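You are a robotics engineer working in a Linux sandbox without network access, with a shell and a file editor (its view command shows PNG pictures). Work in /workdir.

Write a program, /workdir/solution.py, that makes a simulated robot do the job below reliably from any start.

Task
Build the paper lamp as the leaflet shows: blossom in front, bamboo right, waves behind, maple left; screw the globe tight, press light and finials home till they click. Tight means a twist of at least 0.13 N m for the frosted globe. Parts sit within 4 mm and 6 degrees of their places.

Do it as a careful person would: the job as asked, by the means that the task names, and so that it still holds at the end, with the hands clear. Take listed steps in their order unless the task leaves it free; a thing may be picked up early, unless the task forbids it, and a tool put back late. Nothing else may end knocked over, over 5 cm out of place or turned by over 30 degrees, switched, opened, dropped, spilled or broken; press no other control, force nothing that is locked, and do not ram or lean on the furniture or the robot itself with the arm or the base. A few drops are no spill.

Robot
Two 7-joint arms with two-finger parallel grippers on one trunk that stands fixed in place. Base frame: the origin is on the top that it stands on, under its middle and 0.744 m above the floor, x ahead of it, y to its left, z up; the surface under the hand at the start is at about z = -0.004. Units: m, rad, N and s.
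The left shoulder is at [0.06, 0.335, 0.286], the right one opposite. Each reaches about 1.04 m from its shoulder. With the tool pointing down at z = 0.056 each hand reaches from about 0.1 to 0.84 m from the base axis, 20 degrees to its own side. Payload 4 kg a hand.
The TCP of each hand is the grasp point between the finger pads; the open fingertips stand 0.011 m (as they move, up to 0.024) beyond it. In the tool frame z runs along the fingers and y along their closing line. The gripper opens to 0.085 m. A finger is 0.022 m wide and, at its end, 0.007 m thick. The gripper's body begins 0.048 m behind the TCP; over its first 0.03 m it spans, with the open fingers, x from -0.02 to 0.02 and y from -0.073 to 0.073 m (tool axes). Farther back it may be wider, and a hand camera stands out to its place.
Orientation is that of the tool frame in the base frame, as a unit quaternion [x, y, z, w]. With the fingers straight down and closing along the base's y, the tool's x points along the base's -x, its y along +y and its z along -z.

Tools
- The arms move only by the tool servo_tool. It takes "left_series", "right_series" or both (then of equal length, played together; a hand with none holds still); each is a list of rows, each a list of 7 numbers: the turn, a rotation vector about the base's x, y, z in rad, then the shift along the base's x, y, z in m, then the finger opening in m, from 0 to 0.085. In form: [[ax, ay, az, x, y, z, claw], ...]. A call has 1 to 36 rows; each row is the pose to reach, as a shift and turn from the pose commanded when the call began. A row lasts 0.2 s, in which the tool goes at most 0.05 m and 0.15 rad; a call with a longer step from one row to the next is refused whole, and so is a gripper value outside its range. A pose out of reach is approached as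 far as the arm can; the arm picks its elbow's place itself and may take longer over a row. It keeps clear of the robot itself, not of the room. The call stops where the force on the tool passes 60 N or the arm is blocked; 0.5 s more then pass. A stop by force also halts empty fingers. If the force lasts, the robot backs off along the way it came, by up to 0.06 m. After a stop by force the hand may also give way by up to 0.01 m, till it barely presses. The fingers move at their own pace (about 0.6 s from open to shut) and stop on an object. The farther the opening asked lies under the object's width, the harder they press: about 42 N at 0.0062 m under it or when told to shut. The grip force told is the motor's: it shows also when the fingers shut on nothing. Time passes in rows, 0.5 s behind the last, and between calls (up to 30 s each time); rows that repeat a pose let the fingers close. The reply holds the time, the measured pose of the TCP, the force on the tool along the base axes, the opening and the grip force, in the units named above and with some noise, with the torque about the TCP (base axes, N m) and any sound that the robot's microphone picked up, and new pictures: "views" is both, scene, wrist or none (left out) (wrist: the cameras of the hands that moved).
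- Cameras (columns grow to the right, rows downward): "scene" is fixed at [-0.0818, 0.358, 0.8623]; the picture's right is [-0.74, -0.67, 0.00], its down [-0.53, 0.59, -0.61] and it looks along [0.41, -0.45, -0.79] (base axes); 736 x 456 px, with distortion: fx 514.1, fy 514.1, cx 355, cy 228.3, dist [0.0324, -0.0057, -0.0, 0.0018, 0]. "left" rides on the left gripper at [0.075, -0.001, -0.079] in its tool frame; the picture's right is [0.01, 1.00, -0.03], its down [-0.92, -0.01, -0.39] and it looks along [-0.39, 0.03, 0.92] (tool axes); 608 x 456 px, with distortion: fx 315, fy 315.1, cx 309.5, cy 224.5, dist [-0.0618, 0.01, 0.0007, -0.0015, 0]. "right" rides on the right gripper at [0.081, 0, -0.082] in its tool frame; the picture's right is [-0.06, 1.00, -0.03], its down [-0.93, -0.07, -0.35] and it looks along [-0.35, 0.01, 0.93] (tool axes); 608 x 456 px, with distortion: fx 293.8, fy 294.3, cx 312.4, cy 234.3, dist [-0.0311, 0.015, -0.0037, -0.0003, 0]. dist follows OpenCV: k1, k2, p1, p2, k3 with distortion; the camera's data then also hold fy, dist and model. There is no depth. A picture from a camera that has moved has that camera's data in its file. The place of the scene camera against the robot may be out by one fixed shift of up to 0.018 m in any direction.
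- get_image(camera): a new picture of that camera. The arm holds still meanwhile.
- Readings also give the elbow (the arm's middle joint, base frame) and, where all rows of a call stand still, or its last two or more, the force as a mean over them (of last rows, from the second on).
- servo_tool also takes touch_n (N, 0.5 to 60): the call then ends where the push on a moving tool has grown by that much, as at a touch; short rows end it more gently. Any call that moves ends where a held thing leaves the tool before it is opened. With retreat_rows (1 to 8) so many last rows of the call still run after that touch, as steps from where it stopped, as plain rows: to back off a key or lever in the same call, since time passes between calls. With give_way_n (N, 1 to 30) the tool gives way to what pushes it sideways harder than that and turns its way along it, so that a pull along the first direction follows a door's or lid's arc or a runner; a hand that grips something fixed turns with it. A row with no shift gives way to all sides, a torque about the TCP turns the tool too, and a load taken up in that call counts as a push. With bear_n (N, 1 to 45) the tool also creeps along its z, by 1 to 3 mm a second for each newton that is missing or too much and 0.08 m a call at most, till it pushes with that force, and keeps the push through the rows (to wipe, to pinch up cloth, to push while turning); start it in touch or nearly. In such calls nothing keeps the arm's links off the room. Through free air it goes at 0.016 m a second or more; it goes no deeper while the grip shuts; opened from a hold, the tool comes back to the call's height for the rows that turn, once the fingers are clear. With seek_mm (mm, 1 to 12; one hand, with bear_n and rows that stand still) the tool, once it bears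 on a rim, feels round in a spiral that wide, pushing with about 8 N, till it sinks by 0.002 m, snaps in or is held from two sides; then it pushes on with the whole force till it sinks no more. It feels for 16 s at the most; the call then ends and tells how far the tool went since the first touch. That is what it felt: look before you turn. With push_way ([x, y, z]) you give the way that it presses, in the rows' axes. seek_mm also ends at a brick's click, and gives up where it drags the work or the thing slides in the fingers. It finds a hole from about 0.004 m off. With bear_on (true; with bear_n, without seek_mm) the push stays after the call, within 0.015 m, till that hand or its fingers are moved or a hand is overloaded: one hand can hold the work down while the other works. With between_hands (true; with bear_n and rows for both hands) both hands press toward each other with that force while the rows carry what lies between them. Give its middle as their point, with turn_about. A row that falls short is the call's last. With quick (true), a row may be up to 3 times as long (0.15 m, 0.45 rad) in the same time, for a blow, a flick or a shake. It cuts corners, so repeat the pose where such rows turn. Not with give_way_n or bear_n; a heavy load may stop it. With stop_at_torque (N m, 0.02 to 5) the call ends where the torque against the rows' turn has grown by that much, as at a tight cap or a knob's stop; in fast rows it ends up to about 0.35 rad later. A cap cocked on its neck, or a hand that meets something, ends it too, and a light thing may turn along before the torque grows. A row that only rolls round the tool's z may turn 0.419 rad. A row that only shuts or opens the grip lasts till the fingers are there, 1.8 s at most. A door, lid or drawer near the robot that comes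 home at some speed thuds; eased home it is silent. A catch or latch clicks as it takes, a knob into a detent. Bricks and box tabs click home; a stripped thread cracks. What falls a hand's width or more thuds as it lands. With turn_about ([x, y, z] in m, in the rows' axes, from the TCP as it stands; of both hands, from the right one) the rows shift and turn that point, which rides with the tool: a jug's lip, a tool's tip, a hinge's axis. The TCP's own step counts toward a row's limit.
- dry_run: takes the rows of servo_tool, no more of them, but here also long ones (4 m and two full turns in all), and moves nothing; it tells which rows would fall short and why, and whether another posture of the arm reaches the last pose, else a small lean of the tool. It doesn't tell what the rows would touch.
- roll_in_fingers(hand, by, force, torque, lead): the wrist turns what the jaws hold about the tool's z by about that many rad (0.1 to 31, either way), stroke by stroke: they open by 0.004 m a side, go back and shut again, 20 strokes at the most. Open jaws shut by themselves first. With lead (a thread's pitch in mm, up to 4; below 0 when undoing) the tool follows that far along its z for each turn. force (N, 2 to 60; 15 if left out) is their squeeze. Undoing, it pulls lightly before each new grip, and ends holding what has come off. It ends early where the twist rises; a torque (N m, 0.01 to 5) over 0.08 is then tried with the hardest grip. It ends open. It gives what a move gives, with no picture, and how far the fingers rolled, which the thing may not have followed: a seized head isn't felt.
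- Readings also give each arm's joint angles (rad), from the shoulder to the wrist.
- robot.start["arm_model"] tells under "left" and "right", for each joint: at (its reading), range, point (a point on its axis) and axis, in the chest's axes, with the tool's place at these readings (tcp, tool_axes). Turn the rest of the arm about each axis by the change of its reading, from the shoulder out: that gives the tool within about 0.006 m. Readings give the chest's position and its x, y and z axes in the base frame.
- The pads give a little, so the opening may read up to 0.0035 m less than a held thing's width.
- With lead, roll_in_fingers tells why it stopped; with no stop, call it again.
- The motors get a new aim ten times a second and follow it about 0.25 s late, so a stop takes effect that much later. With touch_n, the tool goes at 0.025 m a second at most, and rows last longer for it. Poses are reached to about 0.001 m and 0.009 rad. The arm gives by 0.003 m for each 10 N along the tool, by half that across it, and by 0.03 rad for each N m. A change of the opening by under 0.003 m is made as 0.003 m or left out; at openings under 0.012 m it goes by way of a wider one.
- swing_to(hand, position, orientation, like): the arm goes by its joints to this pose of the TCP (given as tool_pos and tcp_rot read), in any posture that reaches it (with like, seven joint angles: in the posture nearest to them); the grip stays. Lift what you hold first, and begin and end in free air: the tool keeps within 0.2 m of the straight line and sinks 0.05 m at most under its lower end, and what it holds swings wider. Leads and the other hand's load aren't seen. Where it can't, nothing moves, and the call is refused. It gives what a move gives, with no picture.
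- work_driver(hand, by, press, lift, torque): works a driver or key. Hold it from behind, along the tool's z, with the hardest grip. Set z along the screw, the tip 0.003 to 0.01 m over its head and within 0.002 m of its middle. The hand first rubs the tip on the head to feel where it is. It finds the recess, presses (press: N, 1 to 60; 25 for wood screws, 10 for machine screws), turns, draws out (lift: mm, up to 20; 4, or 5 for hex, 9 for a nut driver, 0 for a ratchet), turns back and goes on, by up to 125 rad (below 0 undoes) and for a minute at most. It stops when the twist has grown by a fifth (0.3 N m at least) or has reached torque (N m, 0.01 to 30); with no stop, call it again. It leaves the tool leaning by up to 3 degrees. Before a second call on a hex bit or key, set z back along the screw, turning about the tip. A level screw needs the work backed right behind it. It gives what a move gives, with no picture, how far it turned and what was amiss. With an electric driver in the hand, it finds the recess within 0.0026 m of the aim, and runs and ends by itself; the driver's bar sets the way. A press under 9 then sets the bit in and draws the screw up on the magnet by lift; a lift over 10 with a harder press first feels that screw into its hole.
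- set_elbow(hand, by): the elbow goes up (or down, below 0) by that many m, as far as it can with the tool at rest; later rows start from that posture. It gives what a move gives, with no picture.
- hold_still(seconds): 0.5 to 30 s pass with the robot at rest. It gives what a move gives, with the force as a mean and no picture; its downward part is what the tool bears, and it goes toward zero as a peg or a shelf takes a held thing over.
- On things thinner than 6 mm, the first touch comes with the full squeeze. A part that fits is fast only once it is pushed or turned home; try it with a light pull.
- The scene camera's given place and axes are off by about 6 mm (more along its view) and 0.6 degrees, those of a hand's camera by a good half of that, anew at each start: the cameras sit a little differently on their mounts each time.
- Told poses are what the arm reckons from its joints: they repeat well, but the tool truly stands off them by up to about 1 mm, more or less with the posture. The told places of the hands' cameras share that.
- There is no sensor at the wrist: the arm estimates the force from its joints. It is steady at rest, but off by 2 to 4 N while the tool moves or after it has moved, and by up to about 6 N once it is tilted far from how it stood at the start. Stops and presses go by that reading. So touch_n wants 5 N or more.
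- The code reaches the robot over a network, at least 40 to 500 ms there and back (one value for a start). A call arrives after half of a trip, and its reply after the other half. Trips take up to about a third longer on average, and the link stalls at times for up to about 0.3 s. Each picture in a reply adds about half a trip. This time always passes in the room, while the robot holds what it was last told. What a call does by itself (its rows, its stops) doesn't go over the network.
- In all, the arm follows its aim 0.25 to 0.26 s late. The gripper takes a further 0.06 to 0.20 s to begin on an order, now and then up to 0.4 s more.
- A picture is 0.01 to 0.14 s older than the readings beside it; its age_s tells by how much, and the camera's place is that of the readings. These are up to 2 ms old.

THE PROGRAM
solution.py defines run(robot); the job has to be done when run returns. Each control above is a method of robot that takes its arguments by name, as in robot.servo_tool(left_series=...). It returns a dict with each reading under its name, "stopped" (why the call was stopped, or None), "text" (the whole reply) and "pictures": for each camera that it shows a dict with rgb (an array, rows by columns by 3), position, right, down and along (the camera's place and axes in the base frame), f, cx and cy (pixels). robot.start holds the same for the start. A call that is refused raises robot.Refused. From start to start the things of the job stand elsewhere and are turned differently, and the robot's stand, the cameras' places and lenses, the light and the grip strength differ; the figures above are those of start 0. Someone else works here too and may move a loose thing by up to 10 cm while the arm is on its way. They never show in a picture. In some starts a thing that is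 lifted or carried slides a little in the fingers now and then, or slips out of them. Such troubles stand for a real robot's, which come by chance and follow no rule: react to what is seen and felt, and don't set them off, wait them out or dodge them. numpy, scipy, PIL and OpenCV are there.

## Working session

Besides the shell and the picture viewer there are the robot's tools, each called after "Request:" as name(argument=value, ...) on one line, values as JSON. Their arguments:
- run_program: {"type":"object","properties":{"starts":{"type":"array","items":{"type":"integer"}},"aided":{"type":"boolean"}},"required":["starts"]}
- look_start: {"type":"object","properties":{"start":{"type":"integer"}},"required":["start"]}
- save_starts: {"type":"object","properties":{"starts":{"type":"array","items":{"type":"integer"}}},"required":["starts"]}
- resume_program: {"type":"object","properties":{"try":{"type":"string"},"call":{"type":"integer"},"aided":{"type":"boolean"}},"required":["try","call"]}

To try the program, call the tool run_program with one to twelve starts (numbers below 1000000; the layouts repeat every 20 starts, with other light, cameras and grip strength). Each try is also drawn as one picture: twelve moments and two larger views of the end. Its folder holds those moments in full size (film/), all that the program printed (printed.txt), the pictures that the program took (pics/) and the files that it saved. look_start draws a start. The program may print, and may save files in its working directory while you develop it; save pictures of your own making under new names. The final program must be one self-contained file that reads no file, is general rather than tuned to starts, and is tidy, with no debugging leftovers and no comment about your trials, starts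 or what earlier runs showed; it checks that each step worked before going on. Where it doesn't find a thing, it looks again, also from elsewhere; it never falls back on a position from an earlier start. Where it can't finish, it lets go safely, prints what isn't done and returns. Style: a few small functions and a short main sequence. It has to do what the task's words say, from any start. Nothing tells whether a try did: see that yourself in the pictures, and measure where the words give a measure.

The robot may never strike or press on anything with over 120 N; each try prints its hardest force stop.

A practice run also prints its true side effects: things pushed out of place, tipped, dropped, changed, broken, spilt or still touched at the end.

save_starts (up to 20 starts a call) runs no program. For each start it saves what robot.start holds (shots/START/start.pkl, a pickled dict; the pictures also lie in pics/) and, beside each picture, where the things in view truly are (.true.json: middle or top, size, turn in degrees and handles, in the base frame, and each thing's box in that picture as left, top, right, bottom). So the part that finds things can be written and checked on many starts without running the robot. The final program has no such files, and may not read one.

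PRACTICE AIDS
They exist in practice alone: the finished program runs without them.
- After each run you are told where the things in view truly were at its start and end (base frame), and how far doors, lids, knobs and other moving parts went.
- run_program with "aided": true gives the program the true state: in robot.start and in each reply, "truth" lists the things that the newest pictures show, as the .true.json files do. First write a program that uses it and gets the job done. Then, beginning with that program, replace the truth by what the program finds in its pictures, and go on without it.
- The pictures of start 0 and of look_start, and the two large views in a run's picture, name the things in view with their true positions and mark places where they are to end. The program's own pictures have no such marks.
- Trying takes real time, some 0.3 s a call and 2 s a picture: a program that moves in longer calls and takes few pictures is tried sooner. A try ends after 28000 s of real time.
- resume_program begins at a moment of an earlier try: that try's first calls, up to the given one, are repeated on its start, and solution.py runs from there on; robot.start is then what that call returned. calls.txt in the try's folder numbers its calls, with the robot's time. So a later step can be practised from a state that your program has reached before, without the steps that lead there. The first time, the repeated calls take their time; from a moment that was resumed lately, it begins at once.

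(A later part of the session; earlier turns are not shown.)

Request:
run_program(starts=[212,213,214,215,216,217,218,219,208,209,211,206], aided=true)

```text
start 212: the program ran to its end; ended at 1530 s after 616 calls; force stops 0; side effects: none; picture: runs/021_start212/film.png
truly, at the start (base frame, m): lamp base middle [0.294, -0.076, 0.007], turned -74.0 degrees; grooved post middle [0.42, 0.142, 0.085], turned 104.0 degrees; grooved post middle [0.433, 0.088, 0.085], turned 104.0 degrees; grooved post middle [0.346, 0.124, 0.085], turned 104.0 degrees; grooved post middle [0.359, 0.07, 0.085], turned 104.0 degrees; lacquered slat middle [0.326, -0.403, 0.014], turned 109.0 degrees; blossom panel middle [0.445, -0.361, 0.049], turned -71.0 degrees; lacquered slat middle [0.284, -0.285, 0.014], turned 109.0 degrees; bamboo panel middle [0.403, -0.243, 0.049], turned -71.0 degrees; lacquered slat middle [0.378, -0.385, 0.014], turned 109.0 degrees; wave panel middle [0.526, -0.333, 0.049], turned -71.0 degrees; lacquered slat middle [0.337, -0.267, 0.014], turned 109.0 degrees; maple panel middle [0.483, -0.215, 0.049], turned 109.0 degrees; top frame middle [0.358, 0.231, 0.021], turned 104.0 degrees; battery light middle [0.25, 0.242, 0.027], turned -47.0 degrees; frosted globe middle [0.272, 0.181, 0.024], turned 114.0 degrees
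truly, at the end (base frame, m): lamp base middle [0.294, -0.076, 0.007], turned -74.0 degrees; grooved post middle [0.26, -0.138, 0.089], turned -164.0 degrees; grooved post middle [0.232, -0.041, 0.089], turned -164.0 degrees; grooved post middle [0.357, -0.111, 0.089], turned -164.0 degrees; grooved post middle [0.329, -0.014, 0.089], turned -164.0 degrees; lacquered slat middle [0.246, -0.09, 0.038], turned 106.0 degrees; blossom panel middle [0.246, -0.09, 0.105], turned -74.0 degrees; lacquered slat middle [0.309, -0.124, 0.038], turned 16.0 degrees; bamboo panel middle [0.308, -0.125, 0.105], turned -164.0 degrees; lacquered slat middle [0.343, -0.062, 0.038], turned 106.0 degrees; wave panel middle [0.343, -0.062, 0.105], turned -74.0 degrees; lacquered slat middle [0.281, -0.027, 0.038], turned -164.0 degrees; maple panel middle [0.28, -0.028, 0.105], turned 16.0 degrees; top frame middle [0.294, -0.076, 0.181], turned 106.0 degrees; battery light middle [0.294, -0.076, 0.031], turned -141.0 degrees; frosted globe middle [0.294, -0.076, 0.075], turned 0.0 degrees

start 213: the program ran to its end; ended at 1394 s after 625 calls; force stops 0; side effects: none; picture: runs/021_start213/film.png
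truly, at the start (base frame, m): lamp base middle [0.264, 0.144, 0.013], turned -99.0 degrees; grooved post middle [0.494, 0.273, 0.093], turned 74.0 degrees; grooved post middle [0.478, 0.217, 0.093], turned 74.0 degrees; grooved post middle [0.418, 0.294, 0.093], turned 74.0 degrees; grooved post middle [0.403, 0.239, 0.093], turned 74.0 degrees; lacquered slat middle [0.2, -0.177, 0.02], turned 84.0 degrees; blossom panel middle [0.42, -0.199, 0.056], turned 84.0 degrees; lacquered slat middle [0.225, -0.047, 0.02], turned 86.0 degrees; bamboo panel middle [0.343, -0.061, 0.056], turned -96.0 degrees; lacquered slat middle [0.234, -0.179, 0.02], turned 78.0 degrees; wave panel middle [0.331, -0.19, 0.056], turned 84.0 degrees; lacquered slat middle [0.248, -0.062, 0.02], turned 91.0 degrees; maple panel middle [0.432, -0.07, 0.056], turned -96.0 degrees; top frame middle [0.476, 0.379, 0.027], turned 74.0 degrees; battery light middle [0.383, 0.44, 0.022], turned 20.0 degrees; frosted globe middle [0.353, 0.339, 0.021], turned -138.0 degrees
truly, at the end (base frame, m): lamp base middle [0.264, 0.144, 0.013], turned -99.0 degrees; grooved post middle [0.221, 0.204, 0.098], turned -9.0 degrees; grooved post middle [0.204, 0.101, 0.098], turned 171.0 degrees; grooved post middle [0.324, 0.187, 0.098], turned -9.0 degrees; grooved post middle [0.307, 0.084, 0.098], turned 171.0 degrees; lacquered slat middle [0.255, 0.092, 0.045], turned -9.0 degrees; blossom panel middle [0.212, 0.152, 0.115], turned -99.0 degrees; lacquered slat middle [0.272, 0.195, 0.045], turned 171.0 degrees; bamboo panel middle [0.256, 0.092, 0.115], turned 171.0 degrees; lacquered slat middle [0.212, 0.152, 0.045], turned 81.0 degrees; wave panel middle [0.316, 0.136, 0.115], turned 81.0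 degrees; lacquered slat middle [0.316, 0.136, 0.045], turned 81.0 degrees; maple panel middle [0.272, 0.196, 0.115], turned 171.0 degrees; top frame middle [0.264, 0.145, 0.193], turned 81.0 degrees; battery light middle [0.264, 0.144, 0.038], turned -21.0 degrees; frosted globe middle [0.264, 0.144, 0.083], turned 133.0 degrees
Stopped: the right hand did not get where it should. Not done: finial (3)

start 214: the program ran to its end; ended at 1219 s after 647 calls; force stops 0; side effects: none; picture: runs/021_start214/film.png
truly, at the start (base frame, m): lamp base middle [0.316, 0.035, 0.007], turned -169.0 degrees; grooved post middle [0.418, 0.263, 0.083], turned 103.0 degrees; grooved post middle [0.431, 0.21, 0.083], turned 103.0 degrees; grooved post middle [0.346, 0.246, 0.083], turned 103.0 degrees; grooved post middle [0.333, 0.196, 0.083], turned 107.0 degrees; lacquered slat middle [0.295, -0.264, 0.014], turned 102.0 degrees; blossom panel middle [0.429, -0.24, 0.048], turned -80.0 degrees; lacquered slat middle [0.299, -0.125, 0.014], turned 105.0 degrees; bamboo panel middle [0.408, -0.12, 0.048], turned -80.0 degrees; lacquered slat middle [0.361, -0.252, 0.014], turned 100.0 degrees; wave panel middle [0.489, -0.106, 0.048], turned 100.0 degrees; lacquered slat middle [0.34, -0.132, 0.014], turned 100.0 degrees; maple panel middle [0.51, -0.226, 0.048], turned 100.0 degrees; top frame middle [0.357, 0.344, 0.021], turned 102.0 degrees; battery light middle [0.253, 0.345, 0.027], turned -41.0 degrees; frosted globe middle [0.26, 0.267, 0.015], turned 87.0 degrees
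truly, at the end (base frame, m): lamp base middle [0.316, 0.035, 0.007], turned -169.0 degrees; grooved post middle [0.276, -0.022, 0.087], turned 10.0 degrees; grooved post middle [0.259, 0.075, 0.087], turned -79.0 degrees; grooved post middle [0.373, -0.004, 0.087], turned -170.0 degrees; lacquered slat middle [0.325, -0.013, 0.038], turned 11.0 degrees; blossom panel middle [0.267, 0.026, 0.103], turned -79.0 degrees; lacquered slat middle [0.267, 0.027, 0.038], turned 101.0 degrees; bamboo panel middle [0.325, -0.013, 0.103], turned 11.0 degrees; lacquered slat middle [0.364, 0.045, 0.038], turned -80.0 degrees; wave panel middle [0.364, 0.044, 0.103], turned 100.0 degrees; top frame middle [0.316, 0.035, 0.177], turned 100.0 degrees; battery light middle [0.316, 0.035, 0.031], turned 16.0 degrees; frosted globe middle [0.316, 0.035, 0.074], turned -45.0 degrees; brass finial middle [0.355, 0.093, 0.173], turned -96.0 degrees; brass finial middle [0.175, 0.358, 0.009], turned -32.0 degrees; brass finial middle [0.276, -0.022, 0.173], turned -15.0 degrees
Stopped: the right hand did not get where it should. Not done: finial (3)

start 215: the program ran to its end; ended at 1735 s after 751 calls; force stops 0; side effects: none; picture: runs/021_start215/film.png
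truly, at the start (base frame, m): lamp base middle [0.379, -0.113, 0.006], turned 77.0 degrees; grooved post middle [0.468, 0.108, 0.081], turned -83.0 degrees; grooved post middle [0.476, 0.055, 0.081], turned 98.0 degrees; grooved post middle [0.397, 0.097, 0.081], turned 98.0 degrees; grooved post middle [0.404, 0.045, 0.081], turned 98.0 degrees; lacquered slat middle [0.303, -0.436, 0.013], turned 97.0 degrees; blossom panel middle [0.422, -0.422, 0.046], turned -83.0 degrees; lacquered slat middle [0.304, -0.32, 0.013], turned 103.0 degrees; bamboo panel middle [0.504, -0.412, 0.046], turned -83.0 degrees; lacquered slat middle [0.342, -0.428, 0.013], turned 95.0 degrees; wave panel middle [0.409, -0.303, 0.046], turned -83.0 degrees; lacquered slat middle [0.342, -0.311, 0.013], turned 97.0 degrees; maple panel middle [0.49, -0.294, 0.046], turned -83.0 degrees; top frame middle [0.418, 0.198, 0.02], turned 98.0 degrees; battery light middle [0.308, 0.199, 0.015], turned -98.0 degrees; frosted globe middle [0.275, 0.099, 0.014], turned 129.0 degrees
truly, at the end (base frame, m): lamp base middle [0.379, -0.113, 0.006], turned 77.0 degrees; grooved post middle [0.321, -0.149, 0.085], turned -13.0 degrees; grooved post middle [0.343, -0.054, 0.085], turned 77.0 degrees; grooved post middle [0.436, -0.076, 0.085], turned -13.0 degrees; grooved post middle [0.415, -0.17, 0.085], turned -13.0 degrees; lacquered slat middle [0.332, -0.102, 0.036], turned -103.0 degrees; blossom panel middle [0.332, -0.101, 0.1], turned -103.0 degrees; bamboo panel middle [0.369, -0.16, 0.1], turned 167.0 degrees; lacquered slat middle [0.368, -0.16, 0.036], turned -13.0 degrees; wave panel middle [0.426, -0.123, 0.1], turned -103.0 degrees; lacquered slat middle [0.39, -0.066, 0.036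], turned -13.0 degrees; maple panel middle [0.39, -0.065, 0.1], turned 167.0 degrees; top frame middle [0.379, -0.112, 0.172], turned 77.0 degrees; frosted globe middle [0.379, -0.113, 0.071], turned 93.0 degrees; brass finial middle [0.343, -0.054, 0.169], turned 118.0 degrees; brass finial middle [0.321, -0.149, 0.169], turned -61.0 degrees

start 216: the program ran to its end; ended at 1491 s after 640 calls; force stops 0; side effects: none; picture: runs/021_start216/film.png
truly, at the start (base frame, m): lamp base middle [0.28, -0.068, 0.013], turned -83.0 degrees; grooved post middle [0.472, 0.145, 0.094], turned 96.0 degrees; grooved post middle [0.478, 0.087, 0.094], turned 96.0 degrees; grooved post middle [0.393, 0.136, 0.094], turned 96.0 degrees; grooved post middle [0.399, 0.078, 0.094], turned 96.0 degrees; lacquered slat middle [0.31, -0.382, 0.02], turned 98.0 degrees; blossom panel middle [0.424, -0.234, 0.057], turned 98.0 degrees; lacquered slat middle [0.274, -0.255, 0.02], turned 96.0 degrees; bamboo panel middle [0.499, -0.22, 0.057], turned 95.0 degrees; lacquered slat middle [0.367, -0.374, 0.02], turned 98.0 degrees; wave panel middle [0.53, -0.351, 0.057], turned -82.0 degrees; lacquered slat middle [0.331, -0.264, 0.02], turned 88.0 degrees; maple panel middle [0.442, -0.364, 0.057], turned 98.0 degrees; top frame middle [0.415, 0.243, 0.027], turned -79.0 degrees; battery light middle [0.249, 0.184, 0.022], turned 86.0 degrees; frosted globe middle [0.321, 0.207, 0.031], turned -1.0 degrees
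truly, at the end (base frame, m): lamp base middle [0.279, -0.068, 0.013], turned -84.0 degrees; grooved post middle [0.233, -0.127, 0.098], turned -174.0 degrees; grooved post middle [0.221, -0.022, 0.098], turned -84.0 degrees; grooved post middle [0.338, -0.115, 0.098], turned 6.0 degrees; grooved post middle [0.326, -0.01, 0.098], turned 96.0 degrees; lacquered slat middle [0.285, -0.121, 0.045], turned 6.0 degrees; blossom panel middle [0.227, -0.074, 0.116], turned 96.0 degrees; lacquered slat middle [0.332, -0.063, 0.045], turned 96.0 degrees; bamboo panel middle [0.285, -0.121, 0.116], turned 6.0 degrees; lacquered slat middle [0.274, -0.016, 0.045], turned 6.0 degrees; wave panel middle [0.332, -0.063, 0.116], turned -84.0 degrees; lacquered slat middle [0.227, -0.074, 0.045], turned -84.0 degrees; maple panel middle [0.274, -0.016, 0.116], turned 6.0 degrees; top frame middle [0.279, -0.069, 0.195], turned -83.0 degrees; battery light middle [0.279, -0.069, 0.038], turned 52.0 degrees; frosted globe middle [0.279, -0.069, 0.084], turned 64.0 degrees

start 217: the program ran to its end; ended at 1438 s after 693 calls; force stops 0; side effects: none; picture: runs/021_start217/film.png
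truly, at the start (base frame, m): lamp base middle [0.296, -0.082, 0.011], turned 16.0 degrees; grooved post middle [0.459, 0.14, 0.085], turned -76.0 degrees; grooved post middle [0.471, 0.088, 0.085], turned 103.0 degrees; grooved post middle [0.389, 0.124, 0.085], turned 103.0 degrees; grooved post middle [0.401, 0.072, 0.085], turned 103.0 degrees; lacquered slat middle [0.405, -0.414, 0.017], turned -64.0 degrees; blossom panel middle [0.513, -0.361, 0.051], turned -64.0 degrees; lacquered slat middle [0.353, -0.306, 0.017], turned 116.0 degrees; bamboo panel middle [0.461, -0.254, 0.051], turned -64.0 degrees; lacquered slat middle [0.453, -0.391, 0.017], turned -64.0 degrees; wave panel middle [0.586, -0.326, 0.051], turned 116.0 degrees; lacquered slat middle [0.415, -0.286, 0.017], turned 116.0 degrees; maple panel middle [0.535, -0.218, 0.051], turned -64.0 degrees; top frame middle [0.401, 0.219, 0.024], turned -167.0 degrees; battery light middle [0.237, 0.174, 0.019], turned -87.0 degrees; frosted globe middle [0.295, 0.118, 0.018], turned -87.0 degrees
truly, at the end (base frame, m): lamp base middle [0.296, -0.082, 0.011], turned 16.0 degrees; grooved post middle [0.263, -0.142, 0.089], turned 16.0 degrees; grooved post middle [0.236, -0.049, 0.089], turned 106.0 degrees; grooved post middle [0.356, -0.115, 0.089], turned -164.0 degrees; grooved post middle [0.328, -0.022, 0.089], turned -74.0 degrees; lacquered slat middle [0.309, -0.128, 0.04], turned 16.0 degrees; blossom panel middle [0.249, -0.096, 0.104], turned -74.0 degrees; lacquered slat middle [0.25, -0.096, 0.04], turned 106.0 degrees; bamboo panel middle [0.31, -0.128, 0.104], turned 17.0 degrees; wave panel middle [0.342, -0.068, 0.104], turned -74.0 degrees; lacquered slat middle [0.282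, -0.036, 0.04], turned 16.0 degrees; maple panel middle [0.282, -0.036, 0.104], turned -164.0 degrees; top frame middle [0.295, -0.082, 0.176], turned 106.0 degrees; battery light middle [0.296, -0.082, 0.033], turned -100.0 degrees; frosted globe middle [0.296, -0.082, 0.075], turned 31.0 degrees; brass finial middle [0.263, -0.142, 0.173], turned -97.0 degrees

start 218: the program ran to its end; ended at 1363 s after 657 calls; force stops 0; side effects: none; picture: runs/021_start218/film.png
truly, at the start (base frame, m): lamp base middle [0.333, -0.076, 0.014], turned -79.0 degrees; grooved post middle [0.472, 0.127, 0.091], turned 100.0 degrees; grooved post middle [0.481, 0.072, 0.091], turned 100.0 degrees; grooved post middle [0.397, 0.113, 0.091], turned 100.0 degrees; grooved post middle [0.407, 0.059, 0.091], turned 100.0 degrees; lacquered slat middle [0.345, -0.404, 0.021], turned 104.0 degrees; blossom panel middle [0.482, -0.372, 0.056], turned 100.0 degrees; lacquered slat middle [0.338, -0.27, 0.021], turned 100.0 degrees; bamboo panel middle [0.461, -0.249, 0.056], turned 100.0 degrees; lacquered slat middle [0.395, -0.371, 0.021], turned 98.0 degrees; wave panel middle [0.568, -0.358, 0.056], turned -80.0 degrees; lacquered slat middle [0.408, -0.256, 0.021], turned 107.0 degrees; maple panel middle [0.547, -0.234, 0.056], turned -80.0 degrees; top frame middle [0.413, 0.211, 0.028], turned 107.0 degrees; battery light middle [0.232, 0.215, 0.023], turned -95.0 degrees; frosted globe middle [0.307, 0.161, 0.021], turned 174.0 degrees
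truly, at the end (base frame, m): lamp base middle [0.332, -0.076, 0.014], turned -79.0 degrees; grooved post middle [0.292, -0.135, 0.095], turned 11.0 degrees; grooved post middle [0.274, -0.036, 0.095], turned 11.0 degrees; grooved post middle [0.391, -0.116, 0.095], turned 11.0 degrees; grooved post middle [0.372, -0.017, 0.095], turned 101.0 degrees; lacquered slat middle [0.342, -0.126, 0.045], turned -169.0 degrees; blossom panel middle [0.283, -0.086, 0.112], turned 101.0 degrees; lacquered slat middle [0.283, -0.086, 0.045], turned 101.0 degrees; bamboo panel middle [0.342, -0.126, 0.112], turned 11.0 degrees; wave panel middle [0.382, -0.066, 0.112], turned -79.0 degrees; lacquered slat middle [0.323, -0.026, 0.045], turned 11.0 degrees; maple panel middle [0.324, -0.026, 0.112], turned 11.0 degrees; top frame middle [0.333, -0.076, 0.187], turned 101.0 degrees; battery light middle [0.332, -0.076, 0.038], turned 125.0 degrees; frosted globe middle [0.333, -0.076, 0.082], turned 152.0 degrees; brass finial middle [0.391, -0.116, 0.184], turned 62.0 degrees

start 219: the program ran to its end; ended at 240 s after 106 calls; force stops 0; side effects: none; picture: runs/021_start219/film.png
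truly, at the start (base frame, m): lamp base middle [0.29, -0.029, 0.007], turned -80.0 degrees; grooved post middle [0.432, 0.203, 0.08], turned 105.0 degrees; grooved post middle [0.445, 0.153, 0.08], turned 105.0 degrees; grooved post middle [0.337, 0.187, 0.08], turned 106.0 degrees; grooved post middle [0.377, 0.135, 0.08], turned 105.0 degrees; lacquered slat middle [0.308, -0.333, 0.014], turned 97.0 degrees; blossom panel middle [0.425, -0.318, 0.047], turned -83.0 degrees; lacquered slat middle [0.274, -0.21, 0.014], turned 90.0 degrees; bamboo panel middle [0.503, -0.308, 0.047], turned 97.0 degrees; lacquered slat middle [0.34, -0.318, 0.014], turned 107.0 degrees; wave panel middle [0.489, -0.192, 0.047], turned -83.0 degrees; lacquered slat middle [0.344, -0.211, 0.014], turned 97.0 degrees; maple panel middle [0.409, -0.202, 0.047], turned -83.0 degrees; top frame middle [0.373, 0.285, 0.021], turned 105.0 degrees; battery light middle [0.276, 0.227, 0.016], turned -23.0 degrees; frosted globe middle [0.285, 0.151, 0.014], turned -40.0 degrees
truly, at the end (base frame, m): lamp base middle [0.29, -0.028, 0.007], turned -80.0 degrees; grooved post middle [0.432, 0.203, 0.08], turned 105.0 degrees; grooved post middle [0.445, 0.153, 0.08], turned 105.0 degrees; grooved post middle [0.337, 0.187, 0.08], turned 106.0 degrees; grooved post middle [0.377, 0.135, 0.08], turned 105.0 degrees; lacquered slat middle [0.308, -0.333, 0.014], turned 97.0 degrees; blossom panel middle [0.425, -0.318, 0.047], turned -83.0 degrees; lacquered slat middle [0.274, -0.21, 0.014], turned 90.0 degrees; bamboo panel middle [0.503, -0.308, 0.047], turned 97.0 degrees; lacquered slat middle [0.34, -0.318, 0.014], turned 107.0 degrees; wave panel middle [0.489, -0.192, 0.047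], turned -83.0 degrees; lacquered slat middle [0.344, -0.211, 0.014], turned 97.0 degrees; maple panel middle [0.409, -0.202, 0.047], turned -83.0 degrees; top frame middle [0.373, 0.285, 0.021], turned 105.0 degrees; battery light middle [0.29, -0.028, 0.03], turned 15.0 degrees; frosted globe middle [0.285, 0.151, 0.014], turned -40.0 degrees
Stopped: the right hand did not get where it should. Not done: globe (0), post (0), post (1), post (2), post (3), slat (blossom), slat (bamboo), slat (waves), slat (maple), panel (blossom), panel (bamboo), panel (waves), panel (maple), frame (0), finial (0), finial (1), finial (2), finial (3)

start 208: the program ran to its end; ended at 1577 s after 452 calls; force stops 0; side effects: none; picture: runs/021_start208/film.png
truly, at the start (base frame, m): lamp base middle [0.326, -0.196, 0.006], turned -163.0 degrees; grooved post middle [0.491, -0.008, 0.078], turned 95.0 degrees; grooved post middle [0.496, -0.059, 0.078], turned 95.0 degrees; grooved post middle [0.421, -0.015, 0.078], turned 95.0 degrees; grooved post middle [0.426, -0.066, 0.078], turned 95.0 degrees; blossom panel middle [0.355, -0.527, 0.045], turned -86.0 degrees; lacquered slat middle [0.229, -0.42, 0.013], turned -86.0 degrees; bamboo panel middle [0.346, -0.411, 0.045], turned -86.0 degrees; lacquered slat middle [0.272, -0.524, 0.013], turned 90.0 degrees; wave panel middle [0.434, -0.521, 0.045], turned -86.0 degrees; lacquered slat middle [0.281, -0.416, 0.013], turned -86.0 degrees; maple panel middle [0.424, -0.405, 0.045], turned 94.0 degrees; top frame middle [0.446, 0.082, 0.019], turned 95.0 degrees; battery light middle [0.33, 0.113, 0.025], turned 157.0 degrees; frosted globe middle [0.379, -0.057, 0.014], turned 113.0 degrees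; brass finial middle [0.274, 0.061, 0.008], turned 167.0 degrees
truly, at the end (base frame, m): lamp base middle [0.327, -0.197, 0.006], turned -171.0 degrees; grooved post middle [0.493, -0.008, 0.078], turned 96.0 degrees; grooved post middle [0.498, -0.06, 0.078], turned 96.0 degrees; grooved post middle [0.423, -0.016, 0.078], turned 95.0 degrees; grooved post middle [0.428, -0.066, 0.078], turned 95.0 degrees; lacquered slat middle [0.238, -0.536, 0.013], turned 94.0 degrees; blossom panel middle [0.355, -0.527, 0.045], turned -86.0 degrees; lacquered slat middle [0.229, -0.42, 0.013], turned -86.0 degrees; bamboo panel middle [0.346, -0.411, 0.045], turned -86.0 degrees; lacquered slat middle [0.272, -0.524, 0.013], turned 90.0 degrees; wave panel middle [0.434, -0.521, 0.045], turned -86.0 degrees; lacquered slat middle [0.281, -0.416, 0.013], turned -86.0 degrees; maple panel middle [0.424, -0.405, 0.045], turned 94.0 degrees; top frame middle [0.447, 0.081, 0.019], turned 96.0 degrees; battery light middle [0.327, -0.197, 0.028], turned -87.0 degrees; frosted globe middle [0.327, -0.197, 0.069], turned -70.0 degrees
Stopped: the post did not go in. Not done: post (0), post (1), post (2), post (3), slat (blossom), slat (bamboo), slat (waves), slat (maple), panel (blossom), panel (bamboo), panel (waves), panel (maple), frame (0), finial (0), finial (1), finial (2), finial (3)

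start 209: the program ran to its end; ended at 1757 s after 469 calls; force stops 0; side effects: none; picture: runs/021_start209/film.png
truly, at the start (base frame, m): lamp base middle [0.256, -0.104, 0.005], turned -89.0 degrees; grooved post middle [0.447, 0.053, 0.077], turned 78.0 degrees; grooved post middle [0.437, 0.003, 0.077], turned 78.0 degrees; grooved post middle [0.378, 0.068, 0.077], turned 78.0 degrees; grooved post middle [0.368, 0.017, 0.077], turned 78.0 degrees; lacquered slat middle [0.176, -0.39, 0.011], turned 83.0 degrees; blossom panel middle [0.28, -0.406, 0.044], turned -98.0 degrees; lacquered slat middle [0.18, -0.274, 0.011], turned 82.0 degrees; bamboo panel middle [0.297, -0.29, 0.044], turned -98.0 degrees; lacquered slat middle [0.226, -0.402, 0.011], turned 83.0 degrees; wave panel middle [0.358, -0.417, 0.044], turned 82.0 degrees; lacquered slat middle [0.232, -0.281, 0.011], turned 82.0 degrees; maple panel middle [0.375, -0.301, 0.044], turned 82.0 degrees; top frame middle [0.423, 0.148, 0.018], turned 74.0 degrees; battery light middle [0.334, 0.171, 0.023], turned -126.0 degrees; frosted globe middle [0.289, 0.151, 0.012], turned 113.0 degrees
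truly, at the end (base frame, m): lamp base middle [0.254, -0.103, 0.005], turned -107.0 degrees; grooved post middle [0.447, 0.053, 0.077], turned 78.0 degrees; grooved post middle [0.437, 0.003, 0.077], turned 78.0 degrees; grooved post middle [0.378, 0.067, 0.077], turned 79.0 degrees; grooved post middle [0.368, 0.017, 0.077], turned 78.0 degrees; lacquered slat middle [0.176, -0.39, 0.011], turned 83.0 degrees; blossom panel middle [0.28, -0.406, 0.044], turned -98.0 degrees; lacquered slat middle [0.226, -0.402, 0.011], turned 83.0 degrees; wave panel middle [0.358, -0.417, 0.044], turned 82.0 degrees; maple panel middle [0.375, -0.301, 0.044], turned 82.0 degrees; top frame middle [0.423, 0.148, 0.018], turned 74.0 degrees; brass finial middle [0.285, 0.229, 0.006], turned 107.0 degrees; brass finial middle [0.3, 0.05, 0.006], turned 81.0 degrees; brass finial middle [0.271, 0.088, 0.006], turned -87.0 degrees; brass finial middle [0.26, 0.043, 0.006], turned -152.0 degrees; sake flask middle [0.214, -0.659, 0.056], turned 165.0 degrees
Stopped: the post did not go in. Not done: post (0), post (1), post (2), post (3), slat (blossom), slat (bamboo), slat (waves), slat (maple), panel (blossom), panel (bamboo), panel (waves), panel (maple), frame (0), finial (0), finial (1), finial (2), finial (3)

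start 211: the program ran to its end; ended at 677 s after 297 calls; force stops 0; side effects: none; picture: runs/021_start211/film.png
truly, at the start (base frame, m): lamp base middle [0.258, -0.203, 0.011], turned -98.0 degrees; grooved post middle [0.444, 0.007, 0.084], turned 93.0 degrees; grooved post middle [0.447, -0.045, 0.084], turned 93.0 degrees; grooved post middle [0.349, -0.014, 0.084], turned 103.0 degrees; grooved post middle [0.376, -0.049, 0.084], turned 93.0 degrees; lacquered slat middle [0.239, -0.53, 0.018], turned 93.0 degrees; blossom panel middle [0.373, -0.522, 0.05], turned -89.0 degrees; lacquered slat middle [0.236, -0.423, 0.018], turned 88.0 degrees; bamboo panel middle [0.369, -0.404, 0.05], turned 91.0 degrees; lacquered slat middle [0.285, -0.537, 0.018], turned 78.0 degrees; wave panel middle [0.454, -0.52, 0.05], turned -89.0 degrees; lacquered slat middle [0.304, -0.406, 0.018], turned 91.0 degrees; maple panel middle [0.451, -0.402, 0.05], turned -89.0 degrees; top frame middle [0.402, 0.1, 0.024], turned 93.0 degrees; battery light middle [0.301, 0.112, 0.03], turned -88.0 degrees; frosted globe middle [0.298, 0.026, 0.018], turned -73.0 degrees
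truly, at the end (base frame, m): lamp base middle [0.258, -0.203, 0.011], turned -98.0 degrees; grooved post middle [0.444, 0.007, 0.084], turned 93.0 degrees; grooved post middle [0.447, -0.045, 0.084], turned 93.0 degrees; grooved post middle [0.349, -0.014, 0.084], turned 103.0 degrees; grooved post middle [0.376, -0.049, 0.084], turned 93.0 degrees; lacquered slat middle [0.239, -0.53, 0.018], turned 93.0 degrees; blossom panel middle [0.373, -0.522, 0.05], turned -89.0 degrees; lacquered slat middle [0.236, -0.423, 0.018], turned 88.0 degrees; bamboo panel middle [0.369, -0.404, 0.05], turned 91.0 degrees; lacquered slat middle [0.285, -0.537, 0.018], turned 78.0 degrees; wave panel middle [0.454, -0.52, 0.05], turned -89.0 degrees; lacquered slat middle [0.304, -0.406, 0.018], turned 91.0 degrees; maple panel middle [0.451, -0.402, 0.05], turned -89.0 degrees; top frame middle [0.402, 0.1, 0.024], turned 93.0 degrees; battery light middle [0.258, -0.203, 0.033], turned -102.0 degrees; frosted globe middle [0.269, 0.104, 0.018], turned -178.0 degrees
Stopped: the globe lies differently. Not done: globe (0), post (0), post (1), post (2), post (3), slat (blossom), slat (bamboo), slat (waves), slat (maple), panel (blossom), panel (bamboo), panel (waves), panel (maple), frame (0), finial (0), finial (1), finial (2), finial (3)

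start 206: the program ran to its end; ended at 1456 s after 710 calls; force stops 0; side effects: none; picture: runs/021_start206/film.png
truly, at the start (base frame, m): lamp base middle [0.286, 0.011, 0.01], turned -94.0 degrees; grooved post middle [0.493, 0.187, 0.087], turned 87.0 degrees; grooved post middle [0.49, 0.133, 0.087], turned 87.0 degrees; grooved post middle [0.418, 0.19, 0.087], turned 87.0 degrees; grooved post middle [0.416, 0.136, 0.087], turned 87.0 degrees; lacquered slat middle [0.251, -0.298, 0.017], turned 97.0 degrees; blossom panel middle [0.387, -0.277, 0.051], turned -86.0 degrees; lacquered slat middle [0.255, -0.163, 0.017], turned 94.0 degrees; bamboo panel middle [0.379, -0.154, 0.051], turned -86.0 degrees; lacquered slat middle [0.318, -0.282, 0.017], turned -86.0 degrees; wave panel middle [0.47, -0.272, 0.051], turned 94.0 degrees; lacquered slat middle [0.309, -0.159, 0.017], turned 94.0 degrees; maple panel middle [0.463, -0.149, 0.051], turned -86.0 degrees; top frame middle [0.458, 0.28, 0.024], turned -92.0 degrees; battery light middle [0.338, 0.325, 0.019], turned 58.0 degrees; frosted globe middle [0.33, 0.242, 0.018], turned -21.0 degrees
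truly, at the end (base frame, m): lamp base middle [0.285, 0.009, 0.01], turned -95.0 degrees; grooved post middle [0.231, -0.036, 0.091], turned 175.0 degrees; grooved post middle [0.24, 0.062, 0.091], turned 85.0 degrees; grooved post middle [0.33, -0.044, 0.091], turned -5.0 degrees; grooved post middle [0.338, 0.054, 0.091], turned -95.0 degrees; lacquered slat middle [0.281, -0.04, 0.041], turned -5.0 degrees; blossom panel middle [0.235, 0.013, 0.107], turned 85.0 degrees; lacquered slat middle [0.235, 0.013, 0.041], turned -95.0 degrees; bamboo panel middle [0.281, -0.04, 0.107], turned 176.0 degrees; lacquered slat middle [0.289, 0.059, 0.041], turned -5.0 degrees; wave panel middle [0.335, 0.005, 0.107], turned 85.0 degrees; maple panel middle [0.29, 0.058, 0.107], turned 175.0 degrees; top frame middle [0.285, 0.01, 0.181], turned 85.0 degrees; battery light middle [0.285, 0.009, 0.034], turned 82.0 degrees; frosted globe middle [0.285, 0.009, 0.077], turned 144.0 degrees; brass finial middle [0.338, 0.054, 0.177], turned 85.0 degrees
```

```bash
cd /workdir
for s in 206 212 213 214 215 216 217 218 219 211; do echo == $s; dev/lg 021/$s 'MISHAP|RETRY|twist [0-9]|REFUSED' | cut -c1-80| head -14; done; for s in 208 209; do echo == $s; dev/lg 021/$s 'rolled|twist [0-9]'; done
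```

```text
== 206
195 #27 REFUSED
424 #40   twist 8 .150
431 #40   twist 22 .210
1076 #124 RETRY the panel did not bear where it should
1086 #126 RETRY the panel caught on a post
1096 #128 RETRY the panel caught on a post
== 212
324 #28   twist 8 .500
1366 #142 MISHAP the finial was not where it had been
== 213
416 #36   twist 8 .220
1356 #155 MISHAP the right hand did not get where it should
1359 #156 MISHAP the right hand did not get where it should
1363 #157 MISHAP the right hand did not get where it should
1366 #158 MISHAP the right hand did not get where it should
1370 #159 MISHAP the right hand did not get where it should
1373 #160 MISHAP the right hand did not get where it should
== 214
108 #19 MISHAP the light was not where it had been
351 #39   twist 8 .230
1193 #162 MISHAP the right hand did not get where it should
1196 #163 MISHAP the right hand did not get where it should
1198 #164 MISHAP the right hand did not get where it should
1201 #165 MISHAP the right hand did not get where it should
1204 #166 MISHAP the right hand did not get where it should
1206 #167 MISHAP the right hand did not get where it should
== 215
418 #36   twist 8 .160
424 #36   twist 22 .200
1150 #138 RETRY the finial did not go in
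1227 #147 RETRY the finial did not go in
1269 #149 RETRY the finial did not go in
1311 #151 RETRY the finial did not go in
1353 #153 RETRY the finial did not go in
1353 #153 MISHAP the finial did not go in
1509 #166 RETRY the finial did not go in
1550 #168 RETRY the finial did not go in
1592 #170 RETRY the finial did not go in
1633 #172 RETRY the finial did not go in
1633 #172 MISHAP the finial did not go in
== 216
135 #19 MISHAP the light was not where it had been
503 #43   twist 8 .580
1273 #141 RETRY the finial did not go in
== 217
272 #34 REFUSED
272 #34 REFUSED
474 #40   twist 8 .140
481 #40   twist 22 .210
995 #111 RETRY the panel caught on a post
== 218
354 #36   twist 8 .080
361 #36   twist 22 .160
368 #36   twist 36 .070
416 #36   twist 8 .140
423 #36   twist 22 .280
1149 #145 RETRY the finial did not go in
1190 #147 RETRY the finial did not go in
1232 #149 RETRY the finial did not go in
== 219
214 #28 MISHAP the right hand did not get where it should
216 #28 MISHAP the right hand did not get where it should
217 #28 MISHAP the right hand did not get where it should
219 #28 MISHAP the right hand did not get where it should
221 #28 MISHAP the right hand did not get where it should
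223 #28 MISHAP the right hand did not get where it should
== 211
121 #16 MISHAP the light was not where it had been
232 #31 MISHAP the fingers met something beside the light
323 #46 MISHAP the fingers missed the light
422 #60 MISHAP the light lies differently
472 #70 MISHAP the globe was not where it had been
535 #81 MISHAP the fingers missed the globe
579 #88 MISHAP the globe lies differently
610 #91 MISHAP the fingers missed the globe
650 #98 MISHAP the fingers missed the globe
673 #104 MISHAP the globe lies differently
== 208
310 #30    > r [.325 -.198 .085] F [.5 .3 -1.3] fingers rolled: 14.992|strokes: 6
337 #30    > r [.325 -.197 .084] F [-.9 -.4 .0] fingers rolled: 2.88|strokes: 4|stopped: the twist at the wrist rose to the torque asked for
344 #30   twist 8 .390
== 209
330 #31    > r [.254 -.104 .085] F [-1.9 -.3 -.2] fingers rolled: 14.992|strokes: 6
357 #31    > r [.254 -.104 .085] F [-1.8 .3 1.2] fingers rolled: 3.526|strokes: 3|stopped: the twist at the wrist rose to the torque asked for
365 #31   twist 8 .270
```

```bash
cd /workdir; dev/lg 021/213 | tail -28 | head -9; dev/lg 021/214 | tail -28 | head -8;  dev/lg 021/219 | tail -28 | head -10; grep -h -m1 -A0 -E 'short|itself|blocked' runs/021_start21[349]/log.txt | cut -c1-400; dev/lg 021/211 'notice (li|gl)|refit|PLAN|MISHAP' | head -50
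```

```text
1320 #152    > l [.202 .100 .204] F [1.4 1.7 .3] heard: snap|TOUCH
1320 #152   lower [-.065 -.610 -.437]
1320 #152   finial [-.065 -.610 -.437]
1327 #154   base .277 [-.2 .7 .1] err[-.5 .7 1.2]
1327 #154 BUILT finial [.357 .240 .157 .116] [.361 -.691 .107] - cpu 52.575
1327 #154 STATE 1 call 597
1327 #154 STEP ('finial', 3)
1327 #154 PLAN finial [.162 .312 .009] 10.160 right [.0 .0 -1.0] .000 -> [.220 .205 .181]
1331 #154 swing [.8 -.3 -.1 1.9 .1 1.5 -1.0] [-.8 .0 .0 1.5 -.0 1.7 2.5]
1166 #159   pin 2 .328 [-.677 -.227 -.005]
1170 #159   sink [-.1 -.1 -7.7]
1171 #159    > l [.277 -.022 .190] F [-.7 2.4 .7] heard: snap|TOUCH
1171 #159   lower [.5 -.4 .7]
1171 #159   finial [.5 -.4 .7]
1176 #161   base .374 [-.234 -.211 -.045] err[.0 1.0 .5]
1176 #161 BUILT finial [.322 .185 .115 .063] [.074 .003 .023] - cpu 56.106
1176 #161 STATE 1 call 621
169 #25   lower [.3 .0 4.5]
171 #25   press 25 [290.4 -29.0 55.5] [-3.7 4.3 24.8]
173 #25    > l [.290 -.029 .051] F [-3.5 7.5 34.1] heard: snap
173 #25   press 35 [290.3 -28.8 50.8] [-3.5 7.5 34.1]
179 #27   base .776 [.081 .125 -.044] err[-.1 -.8 1.6]
179 #27 BUILT light [.569 .464 .335 .317] [.002 -.084 -.308] err[-.1 -.8 .7] cpu 17.957
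179 #27 STATE 18 call 88
179 #27 STEP ('globe', 0)
179 #27 PLAN globe [.285 .151 .016] 41.373 right [.0 1.0 -.0] 6 -> [.467 .099 .016]
183 #27 swing [1.0 .1 -.0 1.5 .0 1.6 -1.4] [-.8 .0 .0 1.5 .0 1.7 2.5]
97 #14 notice globe [.297 .026 .019] False .637 err[-.7 -.3 1.3] tilt92
97 #14 notice light [.529 -.167 .020] False .210 err[228.5 -279.3 -10.1]
97 #14 PLAN light [.529 -.167 .020] 19.408 right [.7 .0 -.7] .000 -> [.116 -.168 .003]
121 #16 refit light .073 [7.0 -1.9 6.0] .083 [43.8 -27.7 .0] False err[235.5 -281.2 -4.1]
121 #16 MISHAP the light was not where it had been
197 #28 notice light [.534 -.185 .014] False .275 err[233.1 -297.0 -16.1]
197 #28 PLAN light [.534 -.185 .014] 19.286 right [-.9 .0 -.5] .000 -> [.420 -.242 .003]
225 #30 refit light .185 [5.5 11.2 -6.1] .150 [15.9 -35.5 .0] False err[238.6 -285.7 -22.2]
228 #31 refit light .139 [5.6 10.8 -6.1] .100 [16.3 -13.4 -.0] False err[238.7 -286.1 -22.2]
232 #31 MISHAP the fingers met something beside the light
301 #43 notice light [.433 .312 .020] False .196 err[131.7 200.2 -9.8]
301 #43 PLAN light [.433 .312 .020] 28.935 left [.6 .0 -.8] .000 -> [.420 -.242 .003]
308 #45 refit light .130 [3.8 -.7 -.0] .119 [-21.7 -41.5 -.0] False err[135.5 199.5 -9.8]
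314 #46 refit light .133 [4.7 .8 -6.0] .135 [-14.4 35.7 -.0] False err[136.4 201.0 -15.7]
323 #46 MISHAP the fingers missed the light
407 #58 notice light [.323 .150 .020] False .199 err[22.2 38.0 -10.0]
407 #58 PLAN light [.323 .150 .020] 32.003 left [.0 1.0 -.0] 6 -> [.106 -.193 .020]
422 #60 refit light .200 [-6.5 -1.3 -6.1] .399 [-22.5 -37.6 9.9] True err[15.7 36.7 -16.2]
422 #60 MISHAP the light lies differently
422 #60 PLAN light [.301 .112 .030] 1.654 left [.0 .0 -1.0] .000 -> [.257 -.203 .011]
431 #62 refit light .246 [.429 -.238 -.054] .153 [.423 -.226 -.127] True err[.150 .136 -.199]
434 #63 refit light .246 [.565 -.339 -.151] .101 [14.5 36.6 -.0] True err[.286 .035 -.296]
463 #67 PLAN globe [.297 .026 .019] 27.908 left [1.0 .0 -.0] .000 -> [.467 -.123 .019]
470 #69 refit globe .610 [2.2 1.0 -.1] .612 [2.2 1.0 -.2] False err[-.5 -.3 1.2] tilt92
472 #70 refit globe .426 [2.2 .9 -.1] .260 [2.2 .9 -.2] False err[18.5 -69.3 -.8] tilt117
472 #70 MISHAP the globe was not where it had been
515 #78 notice globe [.440 .314 .019] False .510 err[170.9 210.3 .7] tilt92
515 #78 PLAN globe [.440 .314 .019] 29.672 left [.5 .0 -.9] .000 -> [.420 -.242 .003]
524 #80 refit globe .348 [.7 1.3 -.0] .218 [.8 -4.2 .0] False err[171.6 211.6 .7] tilt92
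527 #81 refit globe .308 [.8 1.0 .0] .283 [.8 3.5 -.0] False err[171.7 211.3 .7] tilt92
535 #81 MISHAP the fingers missed the globe
566 #85 notice globe [.440 .318 .019] False .371 err[171.1 213.6 .7] tilt92
566 #85 PLAN globe [.440 .318 .019] 36.217 left [-.9 .0 -.5] .000 -> [.116 -.168 .003]
576 #87 refit globe .345 [-.8 -7.8 -6.1] .325 [-1.3 -12.1 -6.1] False err[170.4 205.8 -5.4] tilt92
579 #88 refit globe .297 [-1.1 -8.5 -6.1] .287 [-.8 -8.6 -.1] False err[170.0 205.1 -5.4] tilt92
579 #88 MISHAP the globe lies differently
579 #88 PLAN globe [.439 .309 .013] 42.555 left [.5 .0 -.9] .000 -> [.420 -.242 .003]
598 #90 refit globe .441 [2.3 1.7 -.0] .441 [2.4 2.4 -.0] False err[172.3 206.8 -5.4] tilt92
601 #91 refit globe .387 [2.1 1.5 .0] .379 [2.0 5.8 .1] False err[172.1 206.7 -5.4] tilt92
610 #91 MISHAP the fingers missed the globe
626 #95 notice globe [.324 .146 .018] False .344 err[54.9 42.3 .5] tilt92
626 #95 PLAN globe [.324 .146 .018] 32.951 left [.0 1.0 -.0] 6 -> [.467 -.123 .019]
639 #97 refit globe .347 [-6.4 -3.8 .0] .351 [-13.6 3.9 -6.2] False err[48.5 38.5 .5] tilt92
642 #98 refit globe .268 [-4.8 -4.9 -6.1] .149 [-13.6 3.4 -6.2] False err[50.1 37.3 -5.6] tilt92
650 #98 MISHAP the fingers missed the globe
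664 #102 notice globe [.390 .308 .019] False .331 err[121.1 204.3 1.1] tilt92
664 #102 PLAN globe [.390 .308 .019] 42.266 left [1.0 .0 -.0] .000 -> [.467 -.123 .019]
673 #104 refit globe .276 [.4 -2.4 -.0] .345 [-1.7 20.6 -.0] False err[121.4 201.9 1.1] tilt92
673 #104 MISHAP the globe lies differently
```

```bash
cd /workdir; dev/lg 021/215 | awk '$1>1080 && $1<1275' | grep -vE 'swing|STATE|base'; dev/lg 021/206 | awk '$1>1045 && $1<1125' | grep -vE 'swing|STATE|base'; dev/lg 021/217 | awk '$1>970 && $1<1015' | grep -vE 'swing|STATE|base'
```

```text
1082 #133 BUILT frame [.268 .168 .158 .123] [.002 .110 .101] err[-.377 -.443 -.124] cpu 44.293
1082 #133 STEP ('finial', 0)
1082 #133 PLAN finial [.291 .029 .009] 8.626 left [.0 .0 -1.0] .000 -> [.414 -.170 .161]
1092 #135 refit finial .352 [.194 .540 -.375] .321 [.201 .472 -.632] True -
1099 #136 refit finial .354 [.091 .321 -.492] .340 [.129 .271 -.678] True -
1113 #138   load finial [-.5 .0 1.0] -
1113 #138   pin 0 .278 [4.4 1.7 -.1]
1116 #138    > l [.418 -.169 .194] F [1.5 1.1 2.9] TOUCH
1116 #138   sink [-.6 -.5 -1.4]
1134 #138    > l [.418 -.171 .194] F [.0 -.8 8.7] went: [-.0001, -.001, .0]
1134 #138   sink [-.1 -2.2 -1.4]
1150 #138    > l [.424 -.171 .194] F [-.2 2.8 8.6] went: [.0058, -.0005, .0001]
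1150 #138   sink [5.6 -2.6 -1.2]
1150 #138 RETRY the finial did not go in
1155 #140   load finial [-.5 .0 1.0] -
1155 #140   pin 0 .199 [.9 .1 -.0]
1159 #140   sink [.2 .4 -7.2]
1160 #140    > l [.414 -.171 .186] F [.5 -1.8 3.8] TOUCH
1160 #140   lower [.8 -1.3 1.3]
1162 #140    > l [.415 -.173 .184] F [-.5 1.8 24.0] heard: snap
1162 #140   press 25 [415.4 -173.4 184.1] [-.5 1.8 24.0]
1162 #140   finial [2.0 -3.8 -.3]
1168 #142 BUILT finial [.318 .186 .152 .077] [.4 -.7 -.1] - cpu 47.709
1168 #142 STEP ('finial', 1)
1168 #142 PLAN finial [.323 .071 .009] 8.868 left [.0 .0 -1.0] .000 -> [.436 -.076 .161]
1174 #144 refit finial .326 [.079 -.227 .312] .303 [.121 -.307 .460] True -
1176 #145 refit finial .308 [-.147 .216 -.013] .300 [-.074 .241 .092] True -
1189 #147   load finial [-.500 .000 .002] -
1189 #147   pin 1 .276 [4.4 -.7 -.0]
1193 #147    > l [.440 -.077 .194] F [1.1 -.5 2.5] TOUCH
1193 #147   sink [-.0 -.5 -1.2]
1210 #147    > l [.442 -.078 .194] F [1.5 -1.2 8.4] went: [.0011, -.0007, .0]
1210 #147   sink [1.4 -1.5 -1.3]
1227 #147    > l [.442 -.072 .194] F [.6 -.8 9.0] went: [.0006, .0058, .0]
1227 #147   sink [1.7 4.0 -1.3]
1227 #147 RETRY the finial did not go in
1231 #149   load finial [-.500 .000 -.002] -
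1231 #149   pin 1 .289 [4.8 -.6 -.1]
1235 #149    > l [.441 -.078 .194] F [1.3 1.8 1.3] TOUCH
1235 #149   sink [.4 -.6 -1.1]
1252 #149    > l [.442 -.078 .194] F [1.3 .2 8.4] went: [.0006, -.0003, -.0001]
1252 #149   sink [1.0 -1.0 -1.2]
1269 #149    > l [.442 -.072 .194] F [.4 .6 8.9] went: [.0004, .0058, .0001]
1269 #149   sink [1.4 4.9 -1.2]
1269 #149 RETRY the finial did not go in
1273 #151   load finial [-.500 .000 .000] -
1273 #151   pin 1 .286 [4.6 1.2 -.1]
1048 #121 refit panel .598 [-.294 .507 -.176] .607 [-.548 .384 -.473] True err[-.3 .8 .7]
1050 #122 refit panel .637 [-.085 .600 -.240] .637 [-.225 .531 -.449] True err[-.1 .9 .6]
1063 #124   load panel [-.001 .000 .500] err[-.320 -.241 .101]
1063 #124   pin 1 0 [.000 .000 .000]
1063 #124   pin 0 .122 [.9 -4.8 -.0]
1071 #124   board None [-.9 1.0 -20.7]
1075 #124   board .101 [.8 .5 -95.2]
1076 #124    > r [.334 .006 .168] F [-1.9 .0 3.0] TOUCH
1076 #124   lower [.3 .1 4.1]
1076 #124 RETRY the panel did not bear where it should
1081 #126   load panel [.5 .0 3.5] err[-.4 .3 3.4]
1081 #126   pin 1 0 [.000 .000 .000]
1081 #126   pin 0 .138 [2.8 -4.0 -.0]
1086 #126    > r [.334 .002 .266] F [-.400 -.400 .100] TOUCH
1086 #126   board TOUCH
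1086 #126 RETRY the panel caught on a post
1091 #128   load panel [.000 .000 .000] err[-.7 .2 .1]
1091 #128   pin 1 0 [.000 .000 .000]
1091 #128   pin 0 .166 [3.3 -3.5 -.0]
1096 #128    > r [.334 .003 .266] F [-.3 .8 -1.6] TOUCH
1096 #128   board TOUCH
1096 #128 RETRY the panel caught on a post
1101 #130   load panel [-.499 .000 .501] err[.340 .150 .202]
1101 #130   pin 1 0 [.000 .000 .000]
1101 #130   pin 0 .194 [3.5 -3.9 -.0]
1109 #130   board None [-.5 -.4 -20.5]
1113 #130   board .101 [.1 .6 -99.0]
1114 #130    > r [.335 .007 .167] F [-.6 .0 1.7] TOUCH
1114 #130   lower [.6 .8 .3]
1120 #132 BUILT panel [.378 .339 .308 .301] [-.279 .391 .235] err[.5 -2.1 -.2] cpu 45.749
1120 #132 STEP ('panel', 'maple')
1120 #132 PLAN panel [.463 -.149 .052] 2.050 right [.0 .0 -1.0] .000 -> [.290 .058 .061]
1124 #134 refit panel .544 [-2.1 .1 -.1] .543 [-2.2 .1 -.2] True err[-.384 .231 .681]
974 #108 refit panel .493 [-.415 -.372 -.015] .490 [-.466 -.395 -.036] True err[-.296 -.595 .355]
976 #109 refit panel .527 [-.527 -.451 .053] .531 [-.544 -.495 .073] True err[-.408 -.675 .422]
990 #111   load panel [-.5 .0 1.0] err[.1 .1 1.3]
990 #111   pin 2 .168 [-.180 -.471 -.007]
990 #111   pin 3 .081 [.7 .3 .0]
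995 #111    > r [.251 -.100 .256] F [-1.6 -.7 .1] TOUCH
995 #111   board TOUCH
995 #111 RETRY the panel caught on a post
999 #113   load panel [-.5 .0 1.0] err[.3 -.8 1.6]
999 #113   pin 2 .154 [3.5 -3.4 -.0]
999 #113   pin 3 .102 [1.1 .4 .0]
1007 #113   board None [.2 -.5 -20.3]
1011 #113   board .098 [-.1 .5 -95.6]
1012 #113    > r [.249 -.094 .161] F [.3 -1.5 1.6] TOUCH
1012 #113   lower [.6 1.0 .7]
```

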